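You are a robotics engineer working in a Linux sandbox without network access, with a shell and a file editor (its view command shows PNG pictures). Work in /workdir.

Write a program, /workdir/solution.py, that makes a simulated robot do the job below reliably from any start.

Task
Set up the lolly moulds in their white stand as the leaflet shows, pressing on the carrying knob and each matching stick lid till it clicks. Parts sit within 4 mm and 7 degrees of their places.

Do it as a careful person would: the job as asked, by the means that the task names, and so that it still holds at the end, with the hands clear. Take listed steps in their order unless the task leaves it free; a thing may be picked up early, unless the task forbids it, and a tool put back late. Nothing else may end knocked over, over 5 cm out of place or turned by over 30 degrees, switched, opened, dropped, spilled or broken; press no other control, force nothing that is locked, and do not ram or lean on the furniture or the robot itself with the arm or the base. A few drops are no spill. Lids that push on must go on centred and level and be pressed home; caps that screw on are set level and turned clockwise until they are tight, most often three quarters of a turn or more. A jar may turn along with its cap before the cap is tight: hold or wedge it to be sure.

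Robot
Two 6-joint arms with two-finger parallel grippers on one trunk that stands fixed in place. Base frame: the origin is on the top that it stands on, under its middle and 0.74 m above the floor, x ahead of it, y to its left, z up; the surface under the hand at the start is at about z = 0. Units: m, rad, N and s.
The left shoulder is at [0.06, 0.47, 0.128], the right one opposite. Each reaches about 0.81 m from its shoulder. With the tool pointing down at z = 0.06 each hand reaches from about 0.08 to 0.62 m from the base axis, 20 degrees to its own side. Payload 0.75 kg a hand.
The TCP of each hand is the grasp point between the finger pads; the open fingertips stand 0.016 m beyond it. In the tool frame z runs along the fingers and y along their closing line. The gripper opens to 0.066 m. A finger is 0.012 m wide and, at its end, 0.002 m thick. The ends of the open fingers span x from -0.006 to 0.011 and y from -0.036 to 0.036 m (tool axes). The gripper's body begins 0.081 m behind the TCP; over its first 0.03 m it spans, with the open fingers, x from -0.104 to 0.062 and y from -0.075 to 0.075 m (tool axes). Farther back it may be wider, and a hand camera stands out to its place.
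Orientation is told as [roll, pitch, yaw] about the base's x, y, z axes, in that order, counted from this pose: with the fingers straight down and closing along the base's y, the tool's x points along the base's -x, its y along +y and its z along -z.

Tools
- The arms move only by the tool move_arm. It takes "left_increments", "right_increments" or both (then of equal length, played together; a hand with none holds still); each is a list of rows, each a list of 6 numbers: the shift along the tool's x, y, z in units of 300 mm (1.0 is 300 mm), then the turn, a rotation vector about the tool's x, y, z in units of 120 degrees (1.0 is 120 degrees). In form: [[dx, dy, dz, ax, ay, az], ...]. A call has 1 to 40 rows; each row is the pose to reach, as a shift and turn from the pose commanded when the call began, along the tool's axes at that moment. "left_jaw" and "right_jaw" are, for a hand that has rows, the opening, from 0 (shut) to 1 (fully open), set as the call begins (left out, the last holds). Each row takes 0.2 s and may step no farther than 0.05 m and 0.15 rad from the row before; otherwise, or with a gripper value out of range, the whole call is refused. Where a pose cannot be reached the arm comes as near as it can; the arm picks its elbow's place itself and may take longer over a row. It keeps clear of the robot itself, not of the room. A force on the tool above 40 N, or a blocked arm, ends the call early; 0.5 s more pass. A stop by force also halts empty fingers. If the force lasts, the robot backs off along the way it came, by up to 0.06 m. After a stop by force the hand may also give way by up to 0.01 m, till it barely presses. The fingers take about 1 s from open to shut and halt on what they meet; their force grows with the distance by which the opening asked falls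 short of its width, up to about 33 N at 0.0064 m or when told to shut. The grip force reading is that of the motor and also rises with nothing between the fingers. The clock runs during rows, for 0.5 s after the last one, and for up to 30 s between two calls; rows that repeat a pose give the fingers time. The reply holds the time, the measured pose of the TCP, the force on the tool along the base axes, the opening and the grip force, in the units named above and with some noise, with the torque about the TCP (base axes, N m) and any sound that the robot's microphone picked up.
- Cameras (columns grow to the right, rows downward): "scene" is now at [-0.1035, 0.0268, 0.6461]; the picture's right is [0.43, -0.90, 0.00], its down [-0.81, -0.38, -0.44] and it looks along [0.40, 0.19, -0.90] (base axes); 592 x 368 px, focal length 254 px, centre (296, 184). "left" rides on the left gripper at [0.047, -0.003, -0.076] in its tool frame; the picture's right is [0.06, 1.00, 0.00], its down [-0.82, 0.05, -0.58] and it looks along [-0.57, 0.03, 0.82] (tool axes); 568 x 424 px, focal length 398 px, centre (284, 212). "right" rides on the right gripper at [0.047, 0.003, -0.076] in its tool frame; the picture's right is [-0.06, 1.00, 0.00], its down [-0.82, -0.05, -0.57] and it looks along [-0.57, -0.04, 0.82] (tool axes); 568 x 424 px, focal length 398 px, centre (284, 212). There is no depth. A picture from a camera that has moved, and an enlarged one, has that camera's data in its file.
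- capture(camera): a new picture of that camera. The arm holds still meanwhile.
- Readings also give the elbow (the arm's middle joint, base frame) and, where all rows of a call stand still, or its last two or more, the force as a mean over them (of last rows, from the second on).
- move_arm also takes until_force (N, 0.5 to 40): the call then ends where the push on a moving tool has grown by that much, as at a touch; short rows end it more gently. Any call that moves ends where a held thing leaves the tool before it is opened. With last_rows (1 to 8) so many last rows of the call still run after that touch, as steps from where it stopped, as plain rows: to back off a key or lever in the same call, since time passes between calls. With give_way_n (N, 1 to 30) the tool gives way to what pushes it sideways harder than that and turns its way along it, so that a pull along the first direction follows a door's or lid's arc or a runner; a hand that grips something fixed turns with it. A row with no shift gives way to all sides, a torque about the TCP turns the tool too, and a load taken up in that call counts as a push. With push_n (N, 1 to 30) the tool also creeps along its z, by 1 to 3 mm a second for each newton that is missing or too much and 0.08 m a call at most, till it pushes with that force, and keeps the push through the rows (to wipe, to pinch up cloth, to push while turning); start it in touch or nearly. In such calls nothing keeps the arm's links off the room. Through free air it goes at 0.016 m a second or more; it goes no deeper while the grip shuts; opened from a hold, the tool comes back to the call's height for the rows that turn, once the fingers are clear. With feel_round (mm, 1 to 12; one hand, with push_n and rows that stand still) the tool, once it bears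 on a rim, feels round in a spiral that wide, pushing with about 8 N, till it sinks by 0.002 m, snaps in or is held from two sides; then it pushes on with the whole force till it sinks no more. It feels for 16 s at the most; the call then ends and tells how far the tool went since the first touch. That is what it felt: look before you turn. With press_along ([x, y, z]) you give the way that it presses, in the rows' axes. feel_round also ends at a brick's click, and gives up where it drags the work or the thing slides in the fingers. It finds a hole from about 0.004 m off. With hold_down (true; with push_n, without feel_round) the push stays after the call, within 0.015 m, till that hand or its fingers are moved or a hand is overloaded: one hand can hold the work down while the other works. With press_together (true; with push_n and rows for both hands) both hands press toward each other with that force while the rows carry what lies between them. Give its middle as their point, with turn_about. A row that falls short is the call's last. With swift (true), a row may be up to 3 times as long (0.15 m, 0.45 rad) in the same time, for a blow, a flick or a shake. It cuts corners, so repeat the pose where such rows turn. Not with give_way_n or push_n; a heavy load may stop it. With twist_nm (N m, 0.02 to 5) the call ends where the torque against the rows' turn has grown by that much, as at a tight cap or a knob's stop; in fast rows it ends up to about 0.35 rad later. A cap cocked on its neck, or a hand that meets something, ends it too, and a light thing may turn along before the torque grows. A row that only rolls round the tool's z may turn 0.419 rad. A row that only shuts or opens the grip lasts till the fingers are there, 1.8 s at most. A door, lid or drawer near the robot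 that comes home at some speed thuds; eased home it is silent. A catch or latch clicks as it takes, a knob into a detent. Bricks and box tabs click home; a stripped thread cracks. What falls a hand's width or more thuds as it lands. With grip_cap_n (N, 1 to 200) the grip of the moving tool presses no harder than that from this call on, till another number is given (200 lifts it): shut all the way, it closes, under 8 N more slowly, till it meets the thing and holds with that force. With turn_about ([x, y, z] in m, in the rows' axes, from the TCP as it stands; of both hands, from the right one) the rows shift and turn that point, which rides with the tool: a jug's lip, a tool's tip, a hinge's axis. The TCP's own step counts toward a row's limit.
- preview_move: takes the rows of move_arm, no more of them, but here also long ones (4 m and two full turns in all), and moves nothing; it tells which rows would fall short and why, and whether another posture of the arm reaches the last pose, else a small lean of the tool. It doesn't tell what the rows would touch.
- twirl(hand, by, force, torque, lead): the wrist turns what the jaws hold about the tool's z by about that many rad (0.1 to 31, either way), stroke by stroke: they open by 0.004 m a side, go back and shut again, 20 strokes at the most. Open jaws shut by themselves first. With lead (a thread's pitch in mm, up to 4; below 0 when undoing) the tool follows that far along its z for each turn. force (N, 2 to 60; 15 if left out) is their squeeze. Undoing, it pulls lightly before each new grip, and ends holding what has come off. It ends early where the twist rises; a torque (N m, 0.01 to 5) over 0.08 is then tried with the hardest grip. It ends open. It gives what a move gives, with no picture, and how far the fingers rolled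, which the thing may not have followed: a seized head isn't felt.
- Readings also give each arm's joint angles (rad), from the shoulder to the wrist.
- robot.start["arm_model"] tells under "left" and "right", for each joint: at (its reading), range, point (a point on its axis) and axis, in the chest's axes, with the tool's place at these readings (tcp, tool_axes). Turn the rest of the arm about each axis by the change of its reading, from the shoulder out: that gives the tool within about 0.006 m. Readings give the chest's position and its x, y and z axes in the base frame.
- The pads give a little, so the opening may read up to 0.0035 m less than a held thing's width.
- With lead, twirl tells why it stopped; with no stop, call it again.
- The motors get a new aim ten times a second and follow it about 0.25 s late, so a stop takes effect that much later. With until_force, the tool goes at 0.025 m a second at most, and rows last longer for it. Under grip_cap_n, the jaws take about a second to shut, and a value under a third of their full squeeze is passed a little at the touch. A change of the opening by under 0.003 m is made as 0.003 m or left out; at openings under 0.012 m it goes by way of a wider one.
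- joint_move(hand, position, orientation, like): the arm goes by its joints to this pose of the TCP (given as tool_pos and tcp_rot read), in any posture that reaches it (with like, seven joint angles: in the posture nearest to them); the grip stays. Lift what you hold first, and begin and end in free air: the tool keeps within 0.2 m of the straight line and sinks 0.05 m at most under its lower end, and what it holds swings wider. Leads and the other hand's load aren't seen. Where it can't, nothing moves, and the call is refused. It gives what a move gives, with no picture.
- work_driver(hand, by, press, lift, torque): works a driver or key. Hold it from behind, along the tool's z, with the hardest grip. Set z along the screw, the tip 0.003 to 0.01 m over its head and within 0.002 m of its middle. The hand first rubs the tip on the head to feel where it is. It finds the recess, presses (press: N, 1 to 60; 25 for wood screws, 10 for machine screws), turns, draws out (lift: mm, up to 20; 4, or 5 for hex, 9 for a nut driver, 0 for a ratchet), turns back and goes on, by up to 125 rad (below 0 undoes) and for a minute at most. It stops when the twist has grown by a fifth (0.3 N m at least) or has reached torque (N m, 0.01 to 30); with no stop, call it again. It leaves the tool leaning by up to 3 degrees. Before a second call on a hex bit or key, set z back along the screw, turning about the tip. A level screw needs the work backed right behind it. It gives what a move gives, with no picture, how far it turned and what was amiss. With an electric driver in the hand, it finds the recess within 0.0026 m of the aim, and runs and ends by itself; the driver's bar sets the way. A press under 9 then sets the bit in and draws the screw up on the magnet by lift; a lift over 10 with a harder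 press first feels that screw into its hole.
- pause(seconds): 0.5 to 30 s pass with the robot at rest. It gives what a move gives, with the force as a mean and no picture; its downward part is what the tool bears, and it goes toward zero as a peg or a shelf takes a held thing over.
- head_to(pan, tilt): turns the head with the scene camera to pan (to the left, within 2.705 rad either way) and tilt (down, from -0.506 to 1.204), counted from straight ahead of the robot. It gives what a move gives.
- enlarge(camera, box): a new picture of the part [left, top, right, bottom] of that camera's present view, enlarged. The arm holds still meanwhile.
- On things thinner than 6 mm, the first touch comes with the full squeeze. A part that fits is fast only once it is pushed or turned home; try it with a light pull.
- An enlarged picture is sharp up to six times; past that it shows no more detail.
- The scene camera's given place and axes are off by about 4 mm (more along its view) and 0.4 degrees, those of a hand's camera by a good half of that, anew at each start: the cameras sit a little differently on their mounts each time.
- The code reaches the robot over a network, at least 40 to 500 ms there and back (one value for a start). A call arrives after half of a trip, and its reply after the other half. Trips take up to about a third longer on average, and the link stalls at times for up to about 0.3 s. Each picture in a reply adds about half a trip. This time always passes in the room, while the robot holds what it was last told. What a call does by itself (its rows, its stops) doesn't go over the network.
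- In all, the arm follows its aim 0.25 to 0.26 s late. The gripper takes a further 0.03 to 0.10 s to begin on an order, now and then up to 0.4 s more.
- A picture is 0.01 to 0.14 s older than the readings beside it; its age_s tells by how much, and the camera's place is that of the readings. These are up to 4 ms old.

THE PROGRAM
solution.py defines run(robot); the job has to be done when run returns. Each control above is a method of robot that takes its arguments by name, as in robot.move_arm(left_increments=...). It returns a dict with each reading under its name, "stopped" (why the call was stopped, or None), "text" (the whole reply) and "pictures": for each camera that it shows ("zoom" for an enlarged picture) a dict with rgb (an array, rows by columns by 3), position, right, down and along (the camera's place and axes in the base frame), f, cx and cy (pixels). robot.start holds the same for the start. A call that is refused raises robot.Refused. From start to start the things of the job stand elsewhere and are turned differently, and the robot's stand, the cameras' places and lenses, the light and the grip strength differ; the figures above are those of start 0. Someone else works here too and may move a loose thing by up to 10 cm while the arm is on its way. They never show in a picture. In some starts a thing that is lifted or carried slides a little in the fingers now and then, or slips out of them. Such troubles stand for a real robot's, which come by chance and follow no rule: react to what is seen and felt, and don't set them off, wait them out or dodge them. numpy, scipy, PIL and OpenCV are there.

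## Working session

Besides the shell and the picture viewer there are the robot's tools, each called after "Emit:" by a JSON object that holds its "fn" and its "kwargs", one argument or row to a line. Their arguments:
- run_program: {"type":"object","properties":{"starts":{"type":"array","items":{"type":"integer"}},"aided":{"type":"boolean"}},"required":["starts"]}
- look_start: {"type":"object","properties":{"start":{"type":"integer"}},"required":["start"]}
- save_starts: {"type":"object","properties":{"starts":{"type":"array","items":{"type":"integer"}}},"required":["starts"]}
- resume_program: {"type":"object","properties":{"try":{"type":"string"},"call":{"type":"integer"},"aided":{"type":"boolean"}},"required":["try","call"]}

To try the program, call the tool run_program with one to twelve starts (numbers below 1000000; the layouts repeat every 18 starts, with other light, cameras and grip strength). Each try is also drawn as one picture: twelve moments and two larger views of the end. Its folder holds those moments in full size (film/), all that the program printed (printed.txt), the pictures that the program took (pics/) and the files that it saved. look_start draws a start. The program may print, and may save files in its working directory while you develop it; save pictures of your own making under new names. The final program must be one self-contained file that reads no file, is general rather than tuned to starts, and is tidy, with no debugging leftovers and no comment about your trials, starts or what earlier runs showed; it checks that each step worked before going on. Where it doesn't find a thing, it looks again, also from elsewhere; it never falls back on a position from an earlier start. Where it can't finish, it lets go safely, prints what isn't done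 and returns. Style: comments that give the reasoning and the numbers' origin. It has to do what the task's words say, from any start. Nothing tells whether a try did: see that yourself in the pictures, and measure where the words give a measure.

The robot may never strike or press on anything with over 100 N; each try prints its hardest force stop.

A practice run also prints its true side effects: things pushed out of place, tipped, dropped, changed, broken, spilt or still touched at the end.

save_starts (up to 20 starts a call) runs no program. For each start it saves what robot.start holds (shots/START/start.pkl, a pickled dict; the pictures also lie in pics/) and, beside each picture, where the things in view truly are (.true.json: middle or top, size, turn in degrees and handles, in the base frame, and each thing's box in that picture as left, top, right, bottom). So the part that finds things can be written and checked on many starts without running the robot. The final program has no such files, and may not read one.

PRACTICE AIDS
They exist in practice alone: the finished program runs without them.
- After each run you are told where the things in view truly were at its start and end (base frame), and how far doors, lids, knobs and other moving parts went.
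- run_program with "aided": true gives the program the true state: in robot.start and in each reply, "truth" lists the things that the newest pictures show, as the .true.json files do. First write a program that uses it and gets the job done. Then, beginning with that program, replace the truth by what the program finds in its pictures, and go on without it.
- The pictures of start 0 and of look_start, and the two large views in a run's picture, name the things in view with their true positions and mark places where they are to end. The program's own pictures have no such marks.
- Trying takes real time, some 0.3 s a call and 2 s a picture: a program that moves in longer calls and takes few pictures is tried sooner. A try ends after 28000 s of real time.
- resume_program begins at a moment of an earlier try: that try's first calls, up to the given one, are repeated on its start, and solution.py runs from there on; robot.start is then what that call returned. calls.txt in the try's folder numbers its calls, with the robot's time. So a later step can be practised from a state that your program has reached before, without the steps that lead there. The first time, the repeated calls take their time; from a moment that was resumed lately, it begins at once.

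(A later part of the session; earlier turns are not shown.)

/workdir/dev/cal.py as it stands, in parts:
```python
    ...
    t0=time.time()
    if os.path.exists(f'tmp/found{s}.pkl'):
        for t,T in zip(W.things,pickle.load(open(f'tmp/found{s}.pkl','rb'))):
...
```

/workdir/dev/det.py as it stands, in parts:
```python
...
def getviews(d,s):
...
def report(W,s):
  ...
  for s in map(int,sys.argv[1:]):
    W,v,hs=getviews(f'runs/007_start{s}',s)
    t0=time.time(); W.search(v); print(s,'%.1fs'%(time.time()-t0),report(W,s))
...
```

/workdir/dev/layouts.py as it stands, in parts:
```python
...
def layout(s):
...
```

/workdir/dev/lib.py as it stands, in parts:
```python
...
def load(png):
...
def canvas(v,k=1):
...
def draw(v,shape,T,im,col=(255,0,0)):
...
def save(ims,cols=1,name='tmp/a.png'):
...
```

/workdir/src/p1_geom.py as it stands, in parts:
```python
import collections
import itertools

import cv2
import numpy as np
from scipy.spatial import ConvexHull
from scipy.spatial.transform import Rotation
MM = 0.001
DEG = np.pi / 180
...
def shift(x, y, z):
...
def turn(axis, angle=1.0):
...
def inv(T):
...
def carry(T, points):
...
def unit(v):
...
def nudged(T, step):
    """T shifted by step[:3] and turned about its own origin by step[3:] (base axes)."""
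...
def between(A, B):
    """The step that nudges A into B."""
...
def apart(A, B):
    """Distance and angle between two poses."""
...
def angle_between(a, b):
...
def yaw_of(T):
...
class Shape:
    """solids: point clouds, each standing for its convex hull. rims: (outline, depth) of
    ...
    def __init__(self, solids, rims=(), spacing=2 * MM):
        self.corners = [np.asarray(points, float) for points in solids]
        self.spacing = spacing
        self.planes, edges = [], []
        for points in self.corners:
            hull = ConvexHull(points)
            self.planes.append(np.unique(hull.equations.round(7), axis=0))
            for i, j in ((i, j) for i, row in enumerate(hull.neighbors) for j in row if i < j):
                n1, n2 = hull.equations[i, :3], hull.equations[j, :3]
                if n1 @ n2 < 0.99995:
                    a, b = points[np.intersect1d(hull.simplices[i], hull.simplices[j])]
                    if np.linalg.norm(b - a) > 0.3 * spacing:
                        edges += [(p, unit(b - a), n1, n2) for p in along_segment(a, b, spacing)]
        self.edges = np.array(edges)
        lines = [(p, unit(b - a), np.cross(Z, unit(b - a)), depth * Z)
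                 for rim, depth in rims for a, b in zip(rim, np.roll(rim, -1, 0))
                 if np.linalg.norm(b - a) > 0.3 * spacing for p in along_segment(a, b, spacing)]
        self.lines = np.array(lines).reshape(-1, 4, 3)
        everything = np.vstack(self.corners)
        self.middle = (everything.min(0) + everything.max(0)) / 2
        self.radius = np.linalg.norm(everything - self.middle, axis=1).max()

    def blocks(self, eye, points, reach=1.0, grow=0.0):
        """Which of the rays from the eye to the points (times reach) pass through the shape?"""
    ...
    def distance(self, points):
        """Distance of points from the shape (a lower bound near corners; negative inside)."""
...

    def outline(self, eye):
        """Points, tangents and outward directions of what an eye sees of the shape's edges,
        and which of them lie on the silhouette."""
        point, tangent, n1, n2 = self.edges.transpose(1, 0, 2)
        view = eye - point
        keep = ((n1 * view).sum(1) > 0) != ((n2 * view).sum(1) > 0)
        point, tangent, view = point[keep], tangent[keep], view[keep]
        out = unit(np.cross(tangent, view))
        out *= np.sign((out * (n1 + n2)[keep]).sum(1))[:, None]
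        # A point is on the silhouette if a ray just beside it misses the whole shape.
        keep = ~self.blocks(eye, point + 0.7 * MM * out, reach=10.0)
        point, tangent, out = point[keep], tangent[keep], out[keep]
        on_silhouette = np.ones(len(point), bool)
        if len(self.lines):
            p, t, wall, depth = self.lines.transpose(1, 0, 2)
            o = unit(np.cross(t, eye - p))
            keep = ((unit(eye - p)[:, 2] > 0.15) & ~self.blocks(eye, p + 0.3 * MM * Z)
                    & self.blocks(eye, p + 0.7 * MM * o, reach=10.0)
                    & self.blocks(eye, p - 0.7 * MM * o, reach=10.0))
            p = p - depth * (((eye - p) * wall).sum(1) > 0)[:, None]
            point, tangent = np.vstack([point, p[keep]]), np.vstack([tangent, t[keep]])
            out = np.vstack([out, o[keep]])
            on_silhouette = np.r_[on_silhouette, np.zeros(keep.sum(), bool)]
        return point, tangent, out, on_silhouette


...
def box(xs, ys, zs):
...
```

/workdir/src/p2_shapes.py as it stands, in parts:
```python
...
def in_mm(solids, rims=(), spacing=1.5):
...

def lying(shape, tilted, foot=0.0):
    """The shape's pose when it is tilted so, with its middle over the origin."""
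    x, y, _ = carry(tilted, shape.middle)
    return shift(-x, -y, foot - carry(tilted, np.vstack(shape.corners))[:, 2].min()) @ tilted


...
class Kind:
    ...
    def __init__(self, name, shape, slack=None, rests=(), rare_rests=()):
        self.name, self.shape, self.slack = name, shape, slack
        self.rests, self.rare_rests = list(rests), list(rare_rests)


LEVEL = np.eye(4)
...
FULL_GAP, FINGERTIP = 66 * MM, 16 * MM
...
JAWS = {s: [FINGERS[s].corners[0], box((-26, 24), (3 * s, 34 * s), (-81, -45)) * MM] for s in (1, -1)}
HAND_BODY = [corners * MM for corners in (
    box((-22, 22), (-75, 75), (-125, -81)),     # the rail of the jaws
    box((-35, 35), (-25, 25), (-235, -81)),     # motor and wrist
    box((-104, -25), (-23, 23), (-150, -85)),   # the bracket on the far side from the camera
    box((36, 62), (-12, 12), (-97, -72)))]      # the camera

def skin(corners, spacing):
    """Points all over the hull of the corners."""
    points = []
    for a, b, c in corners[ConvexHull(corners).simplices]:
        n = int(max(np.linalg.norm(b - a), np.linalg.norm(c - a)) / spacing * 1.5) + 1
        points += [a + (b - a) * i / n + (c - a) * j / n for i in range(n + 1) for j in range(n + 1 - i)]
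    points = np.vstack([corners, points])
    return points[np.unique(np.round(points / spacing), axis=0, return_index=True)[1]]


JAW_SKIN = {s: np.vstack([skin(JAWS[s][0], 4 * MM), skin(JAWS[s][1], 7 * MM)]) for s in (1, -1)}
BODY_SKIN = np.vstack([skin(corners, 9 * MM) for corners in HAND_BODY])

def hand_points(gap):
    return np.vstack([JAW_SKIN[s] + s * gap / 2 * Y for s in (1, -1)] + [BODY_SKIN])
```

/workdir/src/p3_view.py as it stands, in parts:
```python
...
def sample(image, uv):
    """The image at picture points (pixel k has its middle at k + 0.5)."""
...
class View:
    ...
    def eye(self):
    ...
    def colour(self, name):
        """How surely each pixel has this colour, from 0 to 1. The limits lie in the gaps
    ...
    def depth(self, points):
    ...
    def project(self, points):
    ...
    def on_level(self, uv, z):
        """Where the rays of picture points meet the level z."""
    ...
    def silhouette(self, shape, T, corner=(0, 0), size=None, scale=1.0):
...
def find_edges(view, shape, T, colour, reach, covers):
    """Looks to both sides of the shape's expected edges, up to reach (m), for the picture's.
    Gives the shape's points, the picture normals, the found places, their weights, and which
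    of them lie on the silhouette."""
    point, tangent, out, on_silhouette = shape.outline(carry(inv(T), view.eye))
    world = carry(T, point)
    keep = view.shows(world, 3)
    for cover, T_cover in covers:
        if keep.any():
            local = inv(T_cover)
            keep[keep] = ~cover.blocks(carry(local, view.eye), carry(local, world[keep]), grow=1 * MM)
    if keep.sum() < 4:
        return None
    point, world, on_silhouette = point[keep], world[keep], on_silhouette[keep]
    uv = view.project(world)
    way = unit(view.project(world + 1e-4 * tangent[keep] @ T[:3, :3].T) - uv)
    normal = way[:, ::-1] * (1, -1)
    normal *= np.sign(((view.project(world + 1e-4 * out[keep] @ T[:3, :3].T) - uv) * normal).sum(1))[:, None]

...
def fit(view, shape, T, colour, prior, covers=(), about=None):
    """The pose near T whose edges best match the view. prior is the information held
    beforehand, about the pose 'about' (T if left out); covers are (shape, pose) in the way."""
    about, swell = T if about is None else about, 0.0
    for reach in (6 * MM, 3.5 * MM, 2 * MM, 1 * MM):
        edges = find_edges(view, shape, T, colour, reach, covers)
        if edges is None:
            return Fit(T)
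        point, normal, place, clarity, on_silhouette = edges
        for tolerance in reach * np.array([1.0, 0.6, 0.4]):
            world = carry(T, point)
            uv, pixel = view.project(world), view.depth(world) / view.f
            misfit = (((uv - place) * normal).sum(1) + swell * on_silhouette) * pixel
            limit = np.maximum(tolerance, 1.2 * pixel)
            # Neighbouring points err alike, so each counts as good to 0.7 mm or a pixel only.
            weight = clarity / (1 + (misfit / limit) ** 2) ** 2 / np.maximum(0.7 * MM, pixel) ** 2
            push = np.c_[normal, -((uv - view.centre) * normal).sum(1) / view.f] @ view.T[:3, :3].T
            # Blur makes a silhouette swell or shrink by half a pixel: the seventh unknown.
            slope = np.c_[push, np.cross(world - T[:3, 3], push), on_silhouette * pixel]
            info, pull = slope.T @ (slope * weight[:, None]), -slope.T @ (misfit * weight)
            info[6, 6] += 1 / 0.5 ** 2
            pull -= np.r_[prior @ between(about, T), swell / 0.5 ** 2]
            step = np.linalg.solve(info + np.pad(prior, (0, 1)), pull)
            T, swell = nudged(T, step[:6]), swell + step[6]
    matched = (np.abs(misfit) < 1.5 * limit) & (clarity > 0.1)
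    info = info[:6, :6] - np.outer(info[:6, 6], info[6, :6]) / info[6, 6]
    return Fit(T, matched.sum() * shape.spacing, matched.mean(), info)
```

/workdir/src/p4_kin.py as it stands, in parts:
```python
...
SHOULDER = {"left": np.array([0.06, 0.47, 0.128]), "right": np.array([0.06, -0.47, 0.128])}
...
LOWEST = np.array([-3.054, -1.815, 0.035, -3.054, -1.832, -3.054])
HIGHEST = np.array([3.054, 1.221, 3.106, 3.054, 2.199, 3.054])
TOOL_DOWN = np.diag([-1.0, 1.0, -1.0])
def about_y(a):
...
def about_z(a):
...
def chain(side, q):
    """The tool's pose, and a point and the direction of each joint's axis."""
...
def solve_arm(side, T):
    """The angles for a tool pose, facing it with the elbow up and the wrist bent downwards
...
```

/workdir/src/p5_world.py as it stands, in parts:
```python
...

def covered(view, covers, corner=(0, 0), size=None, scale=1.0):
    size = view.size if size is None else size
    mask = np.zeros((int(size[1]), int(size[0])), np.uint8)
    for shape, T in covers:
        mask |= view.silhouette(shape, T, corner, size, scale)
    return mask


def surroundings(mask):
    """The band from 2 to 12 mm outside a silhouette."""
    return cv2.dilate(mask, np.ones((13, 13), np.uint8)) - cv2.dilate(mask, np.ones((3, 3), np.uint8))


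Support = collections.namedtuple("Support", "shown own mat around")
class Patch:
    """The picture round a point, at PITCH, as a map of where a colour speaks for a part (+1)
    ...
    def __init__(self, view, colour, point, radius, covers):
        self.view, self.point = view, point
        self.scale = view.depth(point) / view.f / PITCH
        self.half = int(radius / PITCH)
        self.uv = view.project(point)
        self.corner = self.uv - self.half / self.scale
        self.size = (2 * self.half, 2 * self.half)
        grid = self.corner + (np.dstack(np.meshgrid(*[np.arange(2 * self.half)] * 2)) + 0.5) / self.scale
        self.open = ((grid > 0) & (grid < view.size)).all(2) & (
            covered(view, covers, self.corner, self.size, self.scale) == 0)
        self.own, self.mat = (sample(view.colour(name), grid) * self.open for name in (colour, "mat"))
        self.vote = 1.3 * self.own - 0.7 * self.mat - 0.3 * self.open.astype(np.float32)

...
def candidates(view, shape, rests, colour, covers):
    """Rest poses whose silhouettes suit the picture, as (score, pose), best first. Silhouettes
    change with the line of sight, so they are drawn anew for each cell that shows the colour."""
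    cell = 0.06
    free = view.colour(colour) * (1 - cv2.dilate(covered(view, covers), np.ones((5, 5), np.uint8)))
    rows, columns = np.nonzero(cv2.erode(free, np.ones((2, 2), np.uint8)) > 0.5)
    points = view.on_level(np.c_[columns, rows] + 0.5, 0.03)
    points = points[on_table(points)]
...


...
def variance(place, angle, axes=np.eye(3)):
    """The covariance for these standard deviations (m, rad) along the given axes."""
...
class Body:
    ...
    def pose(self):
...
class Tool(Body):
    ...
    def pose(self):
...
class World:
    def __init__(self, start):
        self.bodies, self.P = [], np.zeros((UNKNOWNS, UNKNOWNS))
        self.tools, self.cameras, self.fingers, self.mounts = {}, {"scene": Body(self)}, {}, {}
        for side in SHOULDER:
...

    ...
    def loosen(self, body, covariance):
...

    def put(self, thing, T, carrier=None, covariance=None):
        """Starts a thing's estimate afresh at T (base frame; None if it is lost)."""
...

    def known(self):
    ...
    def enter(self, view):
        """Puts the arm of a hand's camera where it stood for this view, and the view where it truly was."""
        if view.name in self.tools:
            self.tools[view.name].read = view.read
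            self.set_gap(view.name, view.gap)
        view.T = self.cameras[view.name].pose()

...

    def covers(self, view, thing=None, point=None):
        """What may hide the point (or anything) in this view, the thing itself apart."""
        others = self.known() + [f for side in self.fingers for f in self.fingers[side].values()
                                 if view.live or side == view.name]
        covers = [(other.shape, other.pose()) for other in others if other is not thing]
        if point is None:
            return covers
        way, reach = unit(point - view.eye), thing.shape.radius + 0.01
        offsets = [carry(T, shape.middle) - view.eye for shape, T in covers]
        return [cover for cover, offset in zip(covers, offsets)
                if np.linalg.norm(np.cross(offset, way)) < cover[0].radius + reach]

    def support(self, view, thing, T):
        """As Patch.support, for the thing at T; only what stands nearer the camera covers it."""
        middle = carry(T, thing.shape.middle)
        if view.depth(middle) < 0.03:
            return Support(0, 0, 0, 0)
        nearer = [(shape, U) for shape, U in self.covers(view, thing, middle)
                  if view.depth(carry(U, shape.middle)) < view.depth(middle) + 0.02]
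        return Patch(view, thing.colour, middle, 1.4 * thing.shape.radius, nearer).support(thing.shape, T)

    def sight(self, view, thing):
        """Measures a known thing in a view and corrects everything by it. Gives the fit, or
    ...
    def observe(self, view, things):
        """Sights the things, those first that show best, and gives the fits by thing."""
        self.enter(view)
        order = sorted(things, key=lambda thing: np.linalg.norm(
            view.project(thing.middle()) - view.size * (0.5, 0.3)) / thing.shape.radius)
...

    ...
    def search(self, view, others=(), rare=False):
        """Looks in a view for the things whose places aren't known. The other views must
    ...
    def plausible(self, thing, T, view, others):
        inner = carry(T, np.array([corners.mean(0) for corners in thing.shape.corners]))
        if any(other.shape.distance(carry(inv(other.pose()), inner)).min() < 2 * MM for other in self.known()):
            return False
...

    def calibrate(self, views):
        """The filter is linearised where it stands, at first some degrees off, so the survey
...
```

```bash
cd /workdir && python3 - <<'E'
s=open('src/p5_world.py').read()
a=s.index("def covered("); b=s.index("def surroundings(")
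s=s[:a]+'''def covered(view, things, corner=(0, 0), size=None, scale=1.0):
    size = view.size if size is None else size
    mask = np.zeros((int(size[1]), int(size[0])), np.uint8)
    for thing in things:
        mask |= view.silhouette(thing.shape, thing.pose(), corner, size, scale)
    return mask


def grown(mask, pixels):
    return cv2.dilate(mask, np.ones((2 * pixels + 1,) * 2, np.uint8))


'''+s[b:]
s=s.replace("return cv2.dilate(mask, np.ones((13, 13), np.uint8)) - cv2.dilate(mask, np.ones((3, 3), np.uint8))","return grown(mask, 6) - grown(mask, 1)")
s=s.replace('''        self.open = ((grid > 0) & (grid < view.size)).all(2) & (
            covered(view, covers, self.corner, self.size, self.scale) == 0)
        self.own, self.mat = (sample(view.colour(name), grid) * self.open for name in (colour, "mat"))
''','''        own, mat = (sample(view.colour(name), grid) for name in (colour, "mat"))
        alike, unlike = (covered(view, [thing for thing in covers if (thing.colour == colour) == same],
                                 self.corner, self.size, self.scale) > 0 for same in (True, False))
        self.open = ((grid > 0) & (grid < view.size)).all(2) & ~alike & ~(unlike & (own < 0.5))
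        self.own, self.mat = own * self.open, mat * self.open
''')
s=s.replace("free = view.colour(colour) * (1 - cv2.dilate(covered(view, covers), np.ones((5, 5), np.uint8)))","free = view.colour(colour) * (1 - grown(covered(view, [t for t in covers if t.colour == colour]), 2))")
a=s.index("    def covers(self"); b=s.index("    def sight(self")
s=s[:a]+'''    def covers(self, view, thing=None, point=None):
        """What may hide the thing at the point (or anything) in this view."""
        others = self.known() + [finger for side in self.fingers for finger in self.fingers[side].values()
                                 if view.live or side == view.name]
        if thing is None:
            return others
        way, reach = unit(point - view.eye), thing.shape.radius + 0.01
        return [other for other in others if other is not thing
                and np.linalg.norm(np.cross(other.middle() - view.eye, way)) < other.shape.radius + reach]

    def support(self, view, thing, T):
        """As Patch.support, for the thing at T."""
        middle = carry(T, thing.shape.middle)
        if view.depth(middle) < 0.03:
            return Support(0, 0, 0, 0)
        covers = [other for other in self.covers(view, thing, middle)
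                  if other.colour != thing.colour or view.depth(other.middle()) < view.depth(middle) + 0.02]
        return Patch(view, thing.colour, middle, 1.4 * thing.shape.radius, covers).support(thing.shape, T)

'''+s[b:]
s=s.replace('''.min() < 2 * MM for other in self.known()):''','''.min() < 1 * MM
               for other in self.known() if other is not self.holder):''')
s=s.replace('''        self.enter(view)
        order =''','''        self.enter(view)
        order =''')
s=s.replace('''                if view.name in self.tools:
                    self.observe(view, self.fingers[view.name].values())
''','''                if view.name in self.tools:
                    self.drift(view.name)
                    self.observe(view, self.fingers[view.name].values())
''')
s=s.replace('''    def put(self''','''    def drift(self, side):
        """The offsets differ by about 0.05 degrees from posture to posture."""
        self.loosen(self.tools[side], np.eye(6) * (0.05 * DEG) ** 2)

    def put(self''')
open('src/p5_world.py','w').write(s)
s=open('src/p3_view.py').read()
s=s.replace('''    for cover, T_cover in covers:
        if keep.any():
            local = inv(T_cover)
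            keep[keep] = ~cover.blocks(''','''    for cover in covers:
        if keep.any():
            local = inv(cover.pose())
            keep[keep] = ~cover.shape.blocks(''')
s=s.replace("covers are (shape, pose) in the way","covers are the things in the way")
open('src/p3_view.py','w').write(s)
s=open('src/p1_geom.py').read()
s=s.replace("import itertools\n","import heapq\nimport itertools\n")
s=s.replace('''        self.radius = np.linalg.norm(everything - self.middle, axis=1).max()
''','''        self.half = (everything.max(0) - everything.min(0)) / 2
        self.radius = np.linalg.norm(everything - self.middle, axis=1).max()
''')
s=s.replace('''    def outline(self''','''    def clearance(self, T, points, limit):
        """The least distance of points (base frame) from the shape at T, up to a limit."""
        points = (points - T[:3, 3]) @ T[:3, :3]
        points = points[(np.abs(points - self.middle) < self.half + limit).all(1)]
        return min(self.distance(points).min(), limit) if len(points) else limit

    def outline(self''')
open('src/p1_geom.py','w').write(s)
s=open('src/p2_shapes.py').read()
a=s.index("def skin("); b=s.index("JAW_SKIN =")
sk=s[a:b]; s=s[:a]+s[b:]
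s=s.replace("def lying(",sk+"def lying(")
s=s.replace('''        self.rests, self.rare_rests = list(rests), list(rare_rests)
''','''        self.rests, self.rare_rests = list(rests), list(rare_rests)
        self.skin = np.vstack([skin(corners, shape.radius / 14) for corners in shape.corners])
''')
s+='''

@functools.cache
def hand_shape(gap):
    return Shape([corners + s * gap / 2 * Y for s in (1, -1) for corners in JAWS[s]] + HAND_BODY, spacing=1.0)
'''
s=s.replace("def hand_points(gap):","@functools.cache\ndef hand_points(gap):")
open('src/p2_shapes.py','w').write(s)
s=open('src/p1_geom.py').read()
s=s.replace("import heapq\n","import functools\nimport heapq\n")
s=s.replace("self.edges = np.array(edges)","self.edges = np.array(edges).reshape(-1, 4, 3)")
open('src/p1_geom.py','w').write(s)
E
cat > src/p6_space.py <<'E'


# --------------------------------------------------------------------------------------
# Free space: the known things by their shapes, all else by a relief carved from pictures
# --------------------------------------------------------------------------------------

class Relief:
    """Heights of the things that have no model here: leaflets, the other set, the arms' feet.
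    All space up to TALLEST counts as filled till some camera has seen the mat through it."""

    CELL, CORNER, CELLS = 4 * MM, np.array([-0.44, -0.76]), (296, 380)
    TALLEST = 0.28  # the leaflets, at 0.265 m, are the tallest things on the top
    LEVELS = np.arange(0.004, TALLEST, 0.006)
    RADII = np.array([0, 4, 8, 12, 20, 28, 40, 52]) * MM

    def __init__(self):
        self.filled = np.ones((len(self.LEVELS),) + self.CELLS, np.uint8)
        x, y = (self.CORNER[k] + (np.indices(self.CELLS)[k] + 0.5) * self.CELL for k in (0, 1))
        # The walls and the head's pole are taller than any path.
        self.barred = (x > 0.73) | (np.abs(y) > 0.74) | (np.hypot(x + 0.05, y) < 0.03)
        self.rebuild()

    def cell_of(self, points):
        return ((points[..., :2] - self.CORNER) / self.CELL).astype(int).clip(0, np.array(self.CELLS) - 1)

    def carve(self, view, things):
        open_ = (view.colour("mat") > 0.5).astype(np.uint8)
        for thing in things:
            open_ |= grown(covered(view, [thing]), 4) & grown((view.colour(thing.colour) > 0.5).astype(np.uint8), 6)
        open_ = 1 - grown(1 - open_, 2)  # stray pixels on a leaflet must not bore holes
        camera = np.array([[view.f, 0, view.centre[0] - 0.5], [0, view.f, view.centre[1] - 0.5], [0, 0, 1]])
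        camera = camera @ view.T[:3, :3].T
        for layer, z in zip(self.filled, self.LEVELS):
            if z < view.eye[2] - 0.02:
                origin = np.r_[self.CORNER + self.CELL / 2, z] - view.eye
                warp = camera @ np.c_[self.CELL * Y, self.CELL * X, origin]
                layer &= 1 - cv2.warpPerspective(open_, warp, self.CELLS[::-1],
                                                 flags=cv2.WARP_INVERSE_MAP | cv2.INTER_NEAREST)
        for thing in things:
            if thing.carrier is None:
                footprint = np.zeros(self.CELLS, np.uint8)
                for corners in thing.shape.corners:
                    cells = self.cell_of(carry(thing.pose(), corners))[:, ::-1].astype(np.int32)
                    cv2.fillConvexPoly(footprint, cv2.convexHull(cells), 1)
                self.filled[:, grown(footprint, 1) > 0] = 0

    def rebuild(self):
        """Keeps what stands on the top, and widens it by each of the RADII."""
        labels, _ = ndimage.label(self.filled)
        grounded = np.bincount(labels[0].ravel(), minlength=labels.max() + 1) > 5
        grounded[0] = False
        height = np.full(self.CELLS, -1, np.float32)
        for layer, z in zip(labels, self.LEVELS):
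            height[grounded[layer]] = z + 0.003
        height[self.barred] = 2.0
        discs = [cv2.getStructuringElement(cv2.MORPH_ELLIPSE, (2 * round(r / self.CELL) + 1,) * 2)
                 for r in self.RADII]
        self.heights = np.dstack([cv2.dilate(height, disc) + r for disc, r in zip(discs, self.RADII)])

    def clearance(self, points):
        i, j = self.cell_of(points).T
        clear = (points[:, 2:] > self.heights[i, j]).all(0).sum()
        return self.RADII[clear - 1] + self.CELL / 2 if clear else -self.CELL


ROOMY = 20 * MM        # more clearance than this is of no further worth
LINK_RADIUS = 35 * MM


def clearance(world, points, ignore=(), radius=0.0):
    """How far balls round the points keep from everything that isn't held or ignored."""
    least = min(world.relief.clearance(points), ROOMY + radius)
    low, high = points.min(0) - least, points.max(0) + least
    for thing in world.known():
        if thing not in ignore and not isinstance(thing.carrier, Tool):
            T = thing.pose()
            middle = carry(T, thing.shape.middle)
            if np.linalg.norm(middle - middle.clip(low, high)) < thing.shape.radius:
                least = thing.shape.clearance(T, points, least)
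    return least - radius


def arm_clearance(world, side, q, gap, ignore=()):
    tool, (shoulder, _, elbow, wrist, _, _), _ = chain(side, q)
    points = carry(tool, hand_points(round(gap, 3)))
    links = np.vstack([np.linspace(shoulder, elbow, 9)[5:], np.linspace(elbow, wrist, 10)])
    # Fingertips have to go close to the top, whose height is well known: that gap counts threefold.
    return min(clearance(world, points, ignore), 3 * points[:, 2].min(),
               clearance(world, links, ignore, LINK_RADIUS))


def reach(side, T):
    """The angles for a tool pose, if they leave room for the joints' offsets and for corrections."""
    q = solve_arm(side, T)
    if q is None or q[2] < 0.55 or q[4] < 0.2 or (q < LOWEST + 0.12).any() or (q > HIGHEST - 0.12).any():
        return None
    return q


def straight(side, A, B, step=0.02):
    """The angles along a straight way from tool pose A (left out) to B, or None."""
    move = between(A, B)
    count = int(max(np.linalg.norm(move[:3]) / step, np.linalg.norm(move[3:]) / (4 * step))) + 1
    way = [reach(side, nudged(A, move * k / count)) for k in range(count + 1)]
    if any(q is None for q in way) or np.abs(np.diff(way, axis=0)).max() > 1.0:
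        return None
    return way[1:]


def drawn_in(q):
    """The arm held high and close, clear of all on the top, facing the way that it does in q."""
    return np.array([q[0], -0.45, 1.55, 0, np.pi - 1.1, q[5]])


def raised(side, q):
    T = chain(side, q)[0]
    inward = unit((SHOULDER[side] - T[:3, 3]) * (1, 1, 0))
    ways = (reach(side, shift(*(0.07 * Z + back * inward)) @ T) for back in (0, 0.03, 0.06))
    return next((way for way in ways if way is not None and np.abs(way - q).max() < 1), q)


def route(world, side, start, goal, gap, load=None):
    """Joint waypoints from start to goal: the shortest of a few ways that keeps clear, or the
    one that keeps clearest. load: the points of what is held, in the tool's axes."""

    def free(q):
        room = arm_clearance(world, side, q, gap)
        return room if load is None else min(room, clearance(world, carry(chain(side, q)[0], load)))

    def leg(a, b):
        count = int(max(apart(chain(side, a)[0], chain(side, b)[0])[0] / 0.025, np.abs(b - a).max() / 0.12)) + 1
        return min(free(a + (b - a) * k / count) for k in range(1, count + 1))

    wanted = min(ROOMY, free(start), free(goal)) - 1 * MM
    up_a, up_b, in_a, in_b = raised(side, start), raised(side, goal), drawn_in(start), drawn_in(goal)
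    best = None
    for vias in ([], [up_b], [up_a], [up_a, up_b], [in_b, up_b], [up_a, in_a], [in_a, in_b],
                 [up_a, in_a, in_b, up_b]):
        way = [start] + vias + [goal]
        room = min(leg(a, b) for a, b in zip(way, way[1:]))
        if best is None or room > best[0]:
            best = room, way[1:]
        if room >= wanted:
            break
    return best[1]


def vantages(world, side, point, distance, yaw=None, margin=ROOMY):
    """Angles from which the hand's camera sees the point above its fingers, the best first:
    nearly from above, and turned by about this yaw."""
    outward = np.arctan2(*(point - SHOULDER[side])[1::-1])
    camera, found = world.cameras[side].T, []
    ray = camera[:3, :3] @ unit(np.array([0, -0.2, 1]))
    for turned, tilt in itertools.product(np.arange(-150, 151, 30) * DEG, np.array([-20, 0, 20, 40]) * DEG):
        R = about_z(outward) @ about_y(-tilt) @ about_z(turned) @ TOOL_DOWN
        q = reach(side, pose(R, point - R @ (camera[:3, 3] + distance * ray)))
        slant = angle_between(R @ ray, -Z)
        if q is not None and slant < 55 * DEG:
            found.append((slant + (0.1 * abs(turned) if yaw is None else abs(turned - yaw)), q))
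    for _, q in sorted(found, key=lambda pair: pair[0]):
        if arm_clearance(world, side, q, FULL_GAP) >= margin:
            yield q
E
python3 - <<'E'
s=open('/workdir/src/p1_geom.py').read()
s=s.replace("from scipy.spatial import ConvexHull","from scipy import ndimage\nfrom scipy.spatial import ConvexHull")
open('/workdir/src/p1_geom.py','w').write(s)
s=open('/workdir/src/p5_world.py').read()
s=s.replace("        self.tools, self.cameras,","        self.relief = Relief()\n        self.tools, self.cameras,")
open('/workdir/src/p5_world.py','w').write(s)
E
cat > tmp/t.py <<'E'
import sys; sys.path[:0]=['dev']
from det import *
ims=[]
for s in (4,6,8):
    W,v,hs=getviews(f'runs/007_start{s}',s)
    W.search(v); W.calibrate([v]+hs)
    for h in hs: W.search(h,[v]+hs)
    print(report(W,s)); t0=time.time()
    for h in [v]+hs: W.enter(h); W.relief.carve(h,W.known())
    t1=time.time(); W.relief.rebuild(); print(t1-t0,time.time()-t1)
    H=W.relief.heights[:,:,0]; im=cv2.applyColorMap((H.clip(0,.3)/.3*255).astype(np.uint8),cv2.COLORMAP_JET)[:,:,::-1].copy(); im[H<0]=0
    for t in W.known():
        for c in t.shape.corners: cv2.polylines(im,[cv2.convexHull(W.relief.cell_of(carry(t.pose(),c))[:,::-1].astype(np.int32))],True,(255,255,255))
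    ims.append(cv2.resize(im[::-1,::-1][:210],None,fx=2,fy=2,interpolation=0))
save(ims,2)
E
python3 tmp/t.py
```

```text
3.4 H(368,-22) 6.7 3.7 3.3 4.4 4.2 3.1 5.5 5.7 4.4 6.1 5.2 8.5 5.3
0.27619457244873047 0.08588790893554688
5.6 H(301,-173) 5.0 1.8 0.8 3.3 2.5 0.9 3.6 7.6 10.6 8.8 9.8 6.6 8.7
0.23871493339538574 0.07595396041870117
4.9 H(267,-124) 5.5 5.8 5.3 4.9 4.8 5.7 5.0 4.7 4.4 5.0(yellow lid 41,41) 5.7(yellow lid 39,39) 4.5 5.9(pink lid 0,7)
0.2762024402618408 0.061812400817871094
```

View /workdir/tmp/a.png

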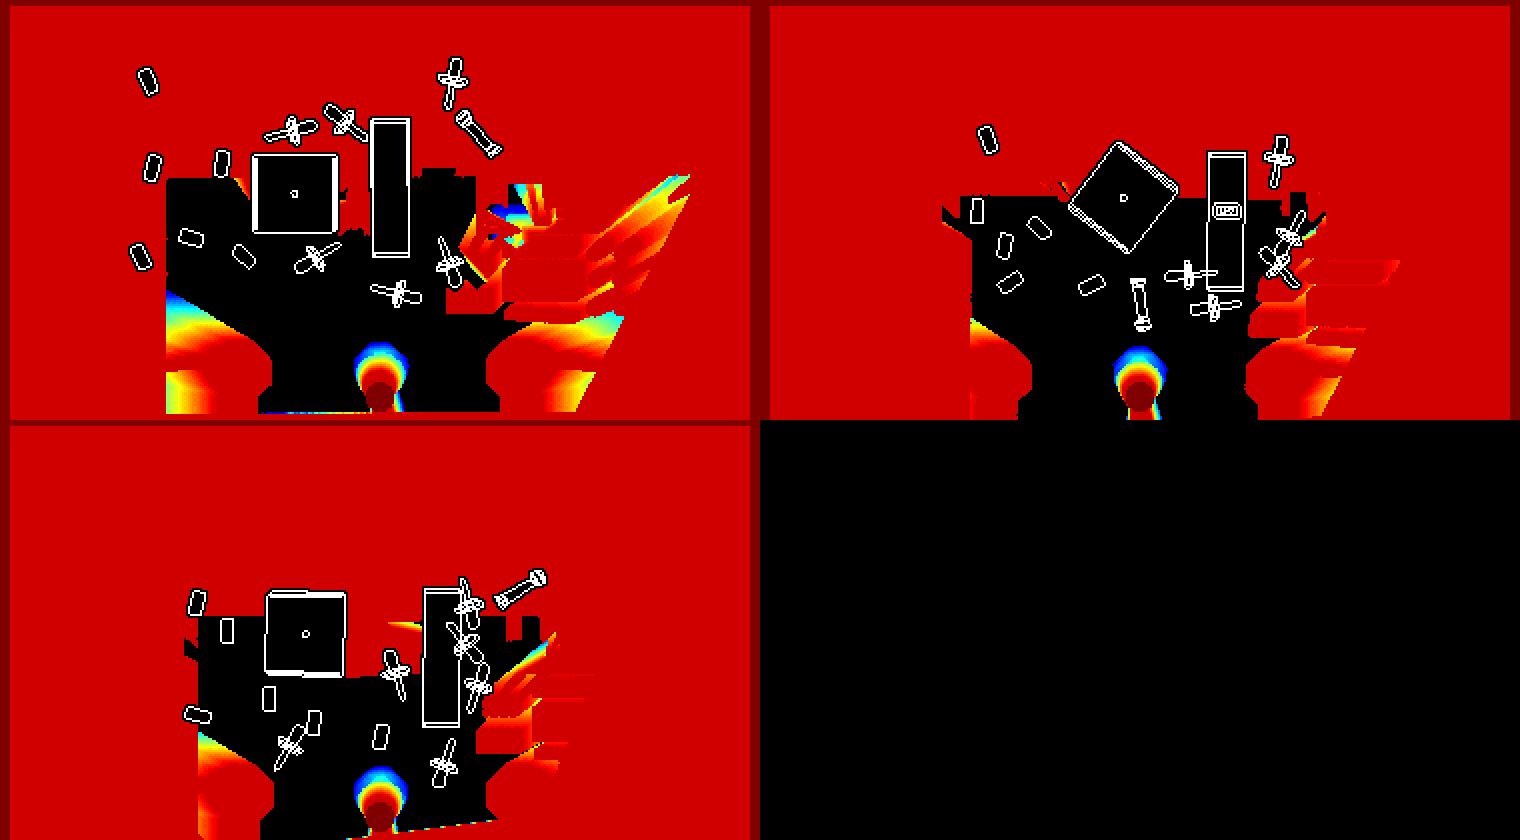

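```bash
cd /workdir && python3 - <<'E'
s=open('src/p6_space.py').read()
a=s.index("class Relief:"); b=s.index("    def clearance(self, points):")
s=s[:a]+'''def find_leaflets(view, covers):
    """The poses of the folded leaflets. A leaflet is where paper hides the mat, so its outline
    is tried all over the back of the top, in a small copy of the picture, and then fitted."""
    scale = 0.25
    grid = (np.dstack(np.meshgrid(*[np.arange(n) for n in (view.size * scale).astype(int)])) + 0.5) / scale
    floor = view.on_level(grid, 0.0)
    counts = (floor[..., 0] < 0.68) & (floor[..., 1] < 0.65) & (covered(view, covers, scale=scale, size=grid.shape[1::-1]) == 0)
    vote = (sample(view.colour("white"), grid) - 2 * sample(view.colour("mat"), grid)) * counts
    corners = np.vstack(LEAFLET.corners)

    def outline(x, y, yaw):
        uv = view.project(corners @ about_z(yaw).T + (x, y, 0)) * scale - 0.5
        hull = cv2.convexHull((uv * 16).astype(np.int32))
        return cv2.fillConvexPoly(np.zeros(vote.shape, np.uint8), hull, 1, shift=4)

    def score(place):
        return cv2.sumElems(cv2.bitwise_and(vote, vote, mask=outline(*place)))[0]

    found = []
    for _ in range(2):
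        best = max(itertools.product(np.arange(0.45, 0.76, 0.03), np.arange(-0.9, 0.6, 0.04),
                                     np.arange(-40, 41, 20) * DEG), key=score)
        for step in (0.03, 0.02, 0.01, 0.01, 0.005, 0.003):
            best = max(best + box(*[(-step, 0, step)] * 3) * (1, 1, 5), key=score)
        if score(best) * (view.depth(np.r_[best[:2], 0]) / view.f / scale) ** 2 < 0.1 ** 2:
            break
        vote *= 1 - grown(outline(*best), 2)
        T = shift(*best[:2], 0) @ turn(Z, best[2])
        prior = np.linalg.inv(variance((5 * MM, 5 * MM, 0.1 * MM), (0.1 * DEG, 0.1 * DEG, 2 * DEG)))
        found.append(fit(view, LEAFLET, T, "white", prior, covers).T)
    return found


class Relief:
    """Heights of all that the filter doesn't follow: leaflets, the other set, the arms' feet. A
    spot counts as built over up to the lowest point above it through which the mat was seen."""

    CELL, CORNER, CELLS = 4 * MM, np.array([-0.44, -0.76]), (296, 380)
    TALLEST = 0.27  # the leaflets are the tallest things on the top
    RADII = np.array([0, 4, 8, 12, 20, 28, 40, 52]) * MM

    def __init__(self):
        self.carved = np.full(self.CELLS, self.TALLEST, np.float32)
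        self.leaflets, self.heights = [], None

    def cell_of(self, points):
        return ((points[..., :2] - self.CORNER) / self.CELL).astype(int).clip(0, np.array(self.CELLS) - 1)

    def carve(self, view, things):
        open_ = (view.colour("mat") > 0.5).astype(np.uint8)
        for thing in things:
            own = (view.colour(thing.colour) > 0.5).astype(np.uint8)
            open_ |= grown(covered(view, [thing]), 4) & grown(own, 6)
        open_ = 1 - grown(1 - open_, 2)  # stray pixels must not bore holes
        camera = np.array([[view.f, 0, view.centre[0] - 0.5], [0, view.f, view.centre[1] - 0.5], [0, 0, 1]])
        for z in np.arange(0, min(self.TALLEST, view.eye[2] - 0.03), 0.006):
            origin = np.r_[self.CORNER + self.CELL / 2, z] - view.eye
            warp = camera @ view.T[:3, :3].T @ np.c_[self.CELL * Y, self.CELL * X, origin]
            seen = cv2.warpPerspective(open_, warp, self.CELLS[::-1], flags=cv2.WARP_INVERSE_MAP)
            self.carved[(seen > 0) & (self.carved > z)] = z
        for thing in things:
            footprint = np.zeros(self.CELLS, np.uint8)
            for corners in thing.shape.corners if thing.carrier is None else ():
                cells = self.cell_of(carry(thing.pose(), corners))[:, ::-1].astype(np.int32)
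                cv2.fillConvexPoly(footprint, cv2.convexHull(cells), 1)
            self.carved[grown(footprint, 1) > 0] = 0
        self.heights = None

    def build(self):
        """The heights, widened by each of the RADII."""
        height = cv2.morphologyEx(self.carved, cv2.MORPH_OPEN, np.ones((3, 3), np.uint8))
        x, y = (self.CORNER[k] + (np.indices(self.CELLS)[k] + 0.5) * self.CELL for k in (0, 1))
        for T in self.leaflets:  # the mat shows under them, so carving can't tell their height
            u, v, _ = np.abs(carry(inv(T), np.dstack([x, y, 0 * x]))).transpose(2, 0, 1)
            depth, width, tall = LEAFLET.half + (4 * MM, 4 * MM, 0)
            under = (u < depth + 0.01) & (v < width)
            height[under] = (2 * tall * (depth - u) / LEAFLET.half[0])[under]
        height[height <= 0] = -1
        height[(x > 0.73) | (np.abs(y) > 0.74) | (np.hypot(x + 0.05, y) < 0.03)] = 2  # walls, head's pole
        discs = [cv2.getStructuringElement(cv2.MORPH_ELLIPSE, (2 * round(r / self.CELL) + 1,) * 2)
                 for r in self.RADII]
        self.heights = np.dstack([cv2.dilate(height, disc) + r / 2 for disc, r in zip(discs, self.RADII)])

'''+s[b:]
s=s.replace('''        i, j = self.cell_of(points).T
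''','''        if self.heights is None:
            self.build()
        i, j = self.cell_of(points).T
''')
open('src/p6_space.py','w').write(s)
s=open('src/p2_shapes.py').read()
s=s.replace('''

def skin(''','''
# A leaflet: two panels that lean together.
LEAFLET = in_mm([np.vstack([box((95.5 * s, 96.5 * s), (-210, 210), [0]), box((0, s), (-210, 210), [265])])
                 for s in (1, -1)], spacing=8)


def skin(''')
open('src/p2_shapes.py','w').write(s)
s=open('src/p1_geom.py').read()
s=s.replace("from scipy import ndimage\n","")
open('src/p1_geom.py','w').write(s)
E
cat > tmp/t.py <<'E'
import sys; sys.path[:0]=['dev']
from det import *
ims=[]
for s in map(int,sys.argv[1:]):
    W,v,hs=getviews(f'runs/007_start{s}',s)
    for t,T in zip(W.things,pickle.load(open(f'tmp/found{s}.pkl','rb'))):
        if T is not None: W.put(t,T)
    W.calibrate([v]+hs)
    for h in hs: W.search(h,[v]+hs)
    t0=time.time(); W.enter(v); W.relief.leaflets=find_leaflets(v,W.known())
    print(s,'%.1f'%(time.time()-t0),[np.r_[T[:2,3]*1000,yaw_of(T)/DEG].round() for T in W.relief.leaflets],[(x['centre'][:2],x['yaw']) for x in layout(s) if 'leafl' in x['name']])
    for h in [v]+hs: W.enter(h); W.relief.carve(h,W.known())
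    W.relief.build()
    H=W.relief.heights[:,:,0]; im=cv2.applyColorMap((H.clip(0,.3)/.3*255).astype(np.uint8),cv2.COLORMAP_JET)[:,:,::-1].copy(); im[H<0]=0
    for t in W.known():
        for c in t.shape.corners: cv2.polylines(im,[cv2.convexHull(W.relief.cell_of(carry(t.pose(),c))[:,::-1].astype(np.int32))],True,(255,255,255))
    if s in (4,8):
        ims.append(cv2.resize(im[::-1,::-1][:210],None,fx=2,fy=2,interpolation=0))
        W.enter(v); im=canvas(v)
        for T in W.relief.leaflets: draw(v,LEAFLET,T,im)
        ims.append(im[:420,400:1184])
save(ims,2)
E
python3 tmp/t.py 0 1 2 3 4 5 6 7 8
```

```text
0 3.3 [array([ 629., -501.,   -0.]), array([633., 218.,  -0.])] []
1 3.6 [array([ 576., -699.,   -0.]), array([580.,  72.,  -2.])] []
2 3.6 [array([ 568., -504.,   -1.]), array([583., 215.,  -1.])] []
3 3.7 [array([ 569., -703.,   -1.]), array([579.,  30.,   1.])] [([0.579, 0.034], -89.0)]
4 3.7 [array([ 637., -550.,    0.]), array([633., 171.,   0.])] []
5 3.7 [array([629., 147.,  -1.]), array([ 636., -552.,    0.])] []
6 3.0 [array([ 565., -706.,   -1.]), array([577.,  15.,  -1.])] [([0.577, 0.02], -90.0)]
7 4.8 [array([ 622., -497.,    0.]), array([626., 217.,  -0.])] []
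8 3.6 [array([565.,  56.,   2.]), array([ 575., -649.,   -0.])] [([0.566, 0.055], -88.0)]
```

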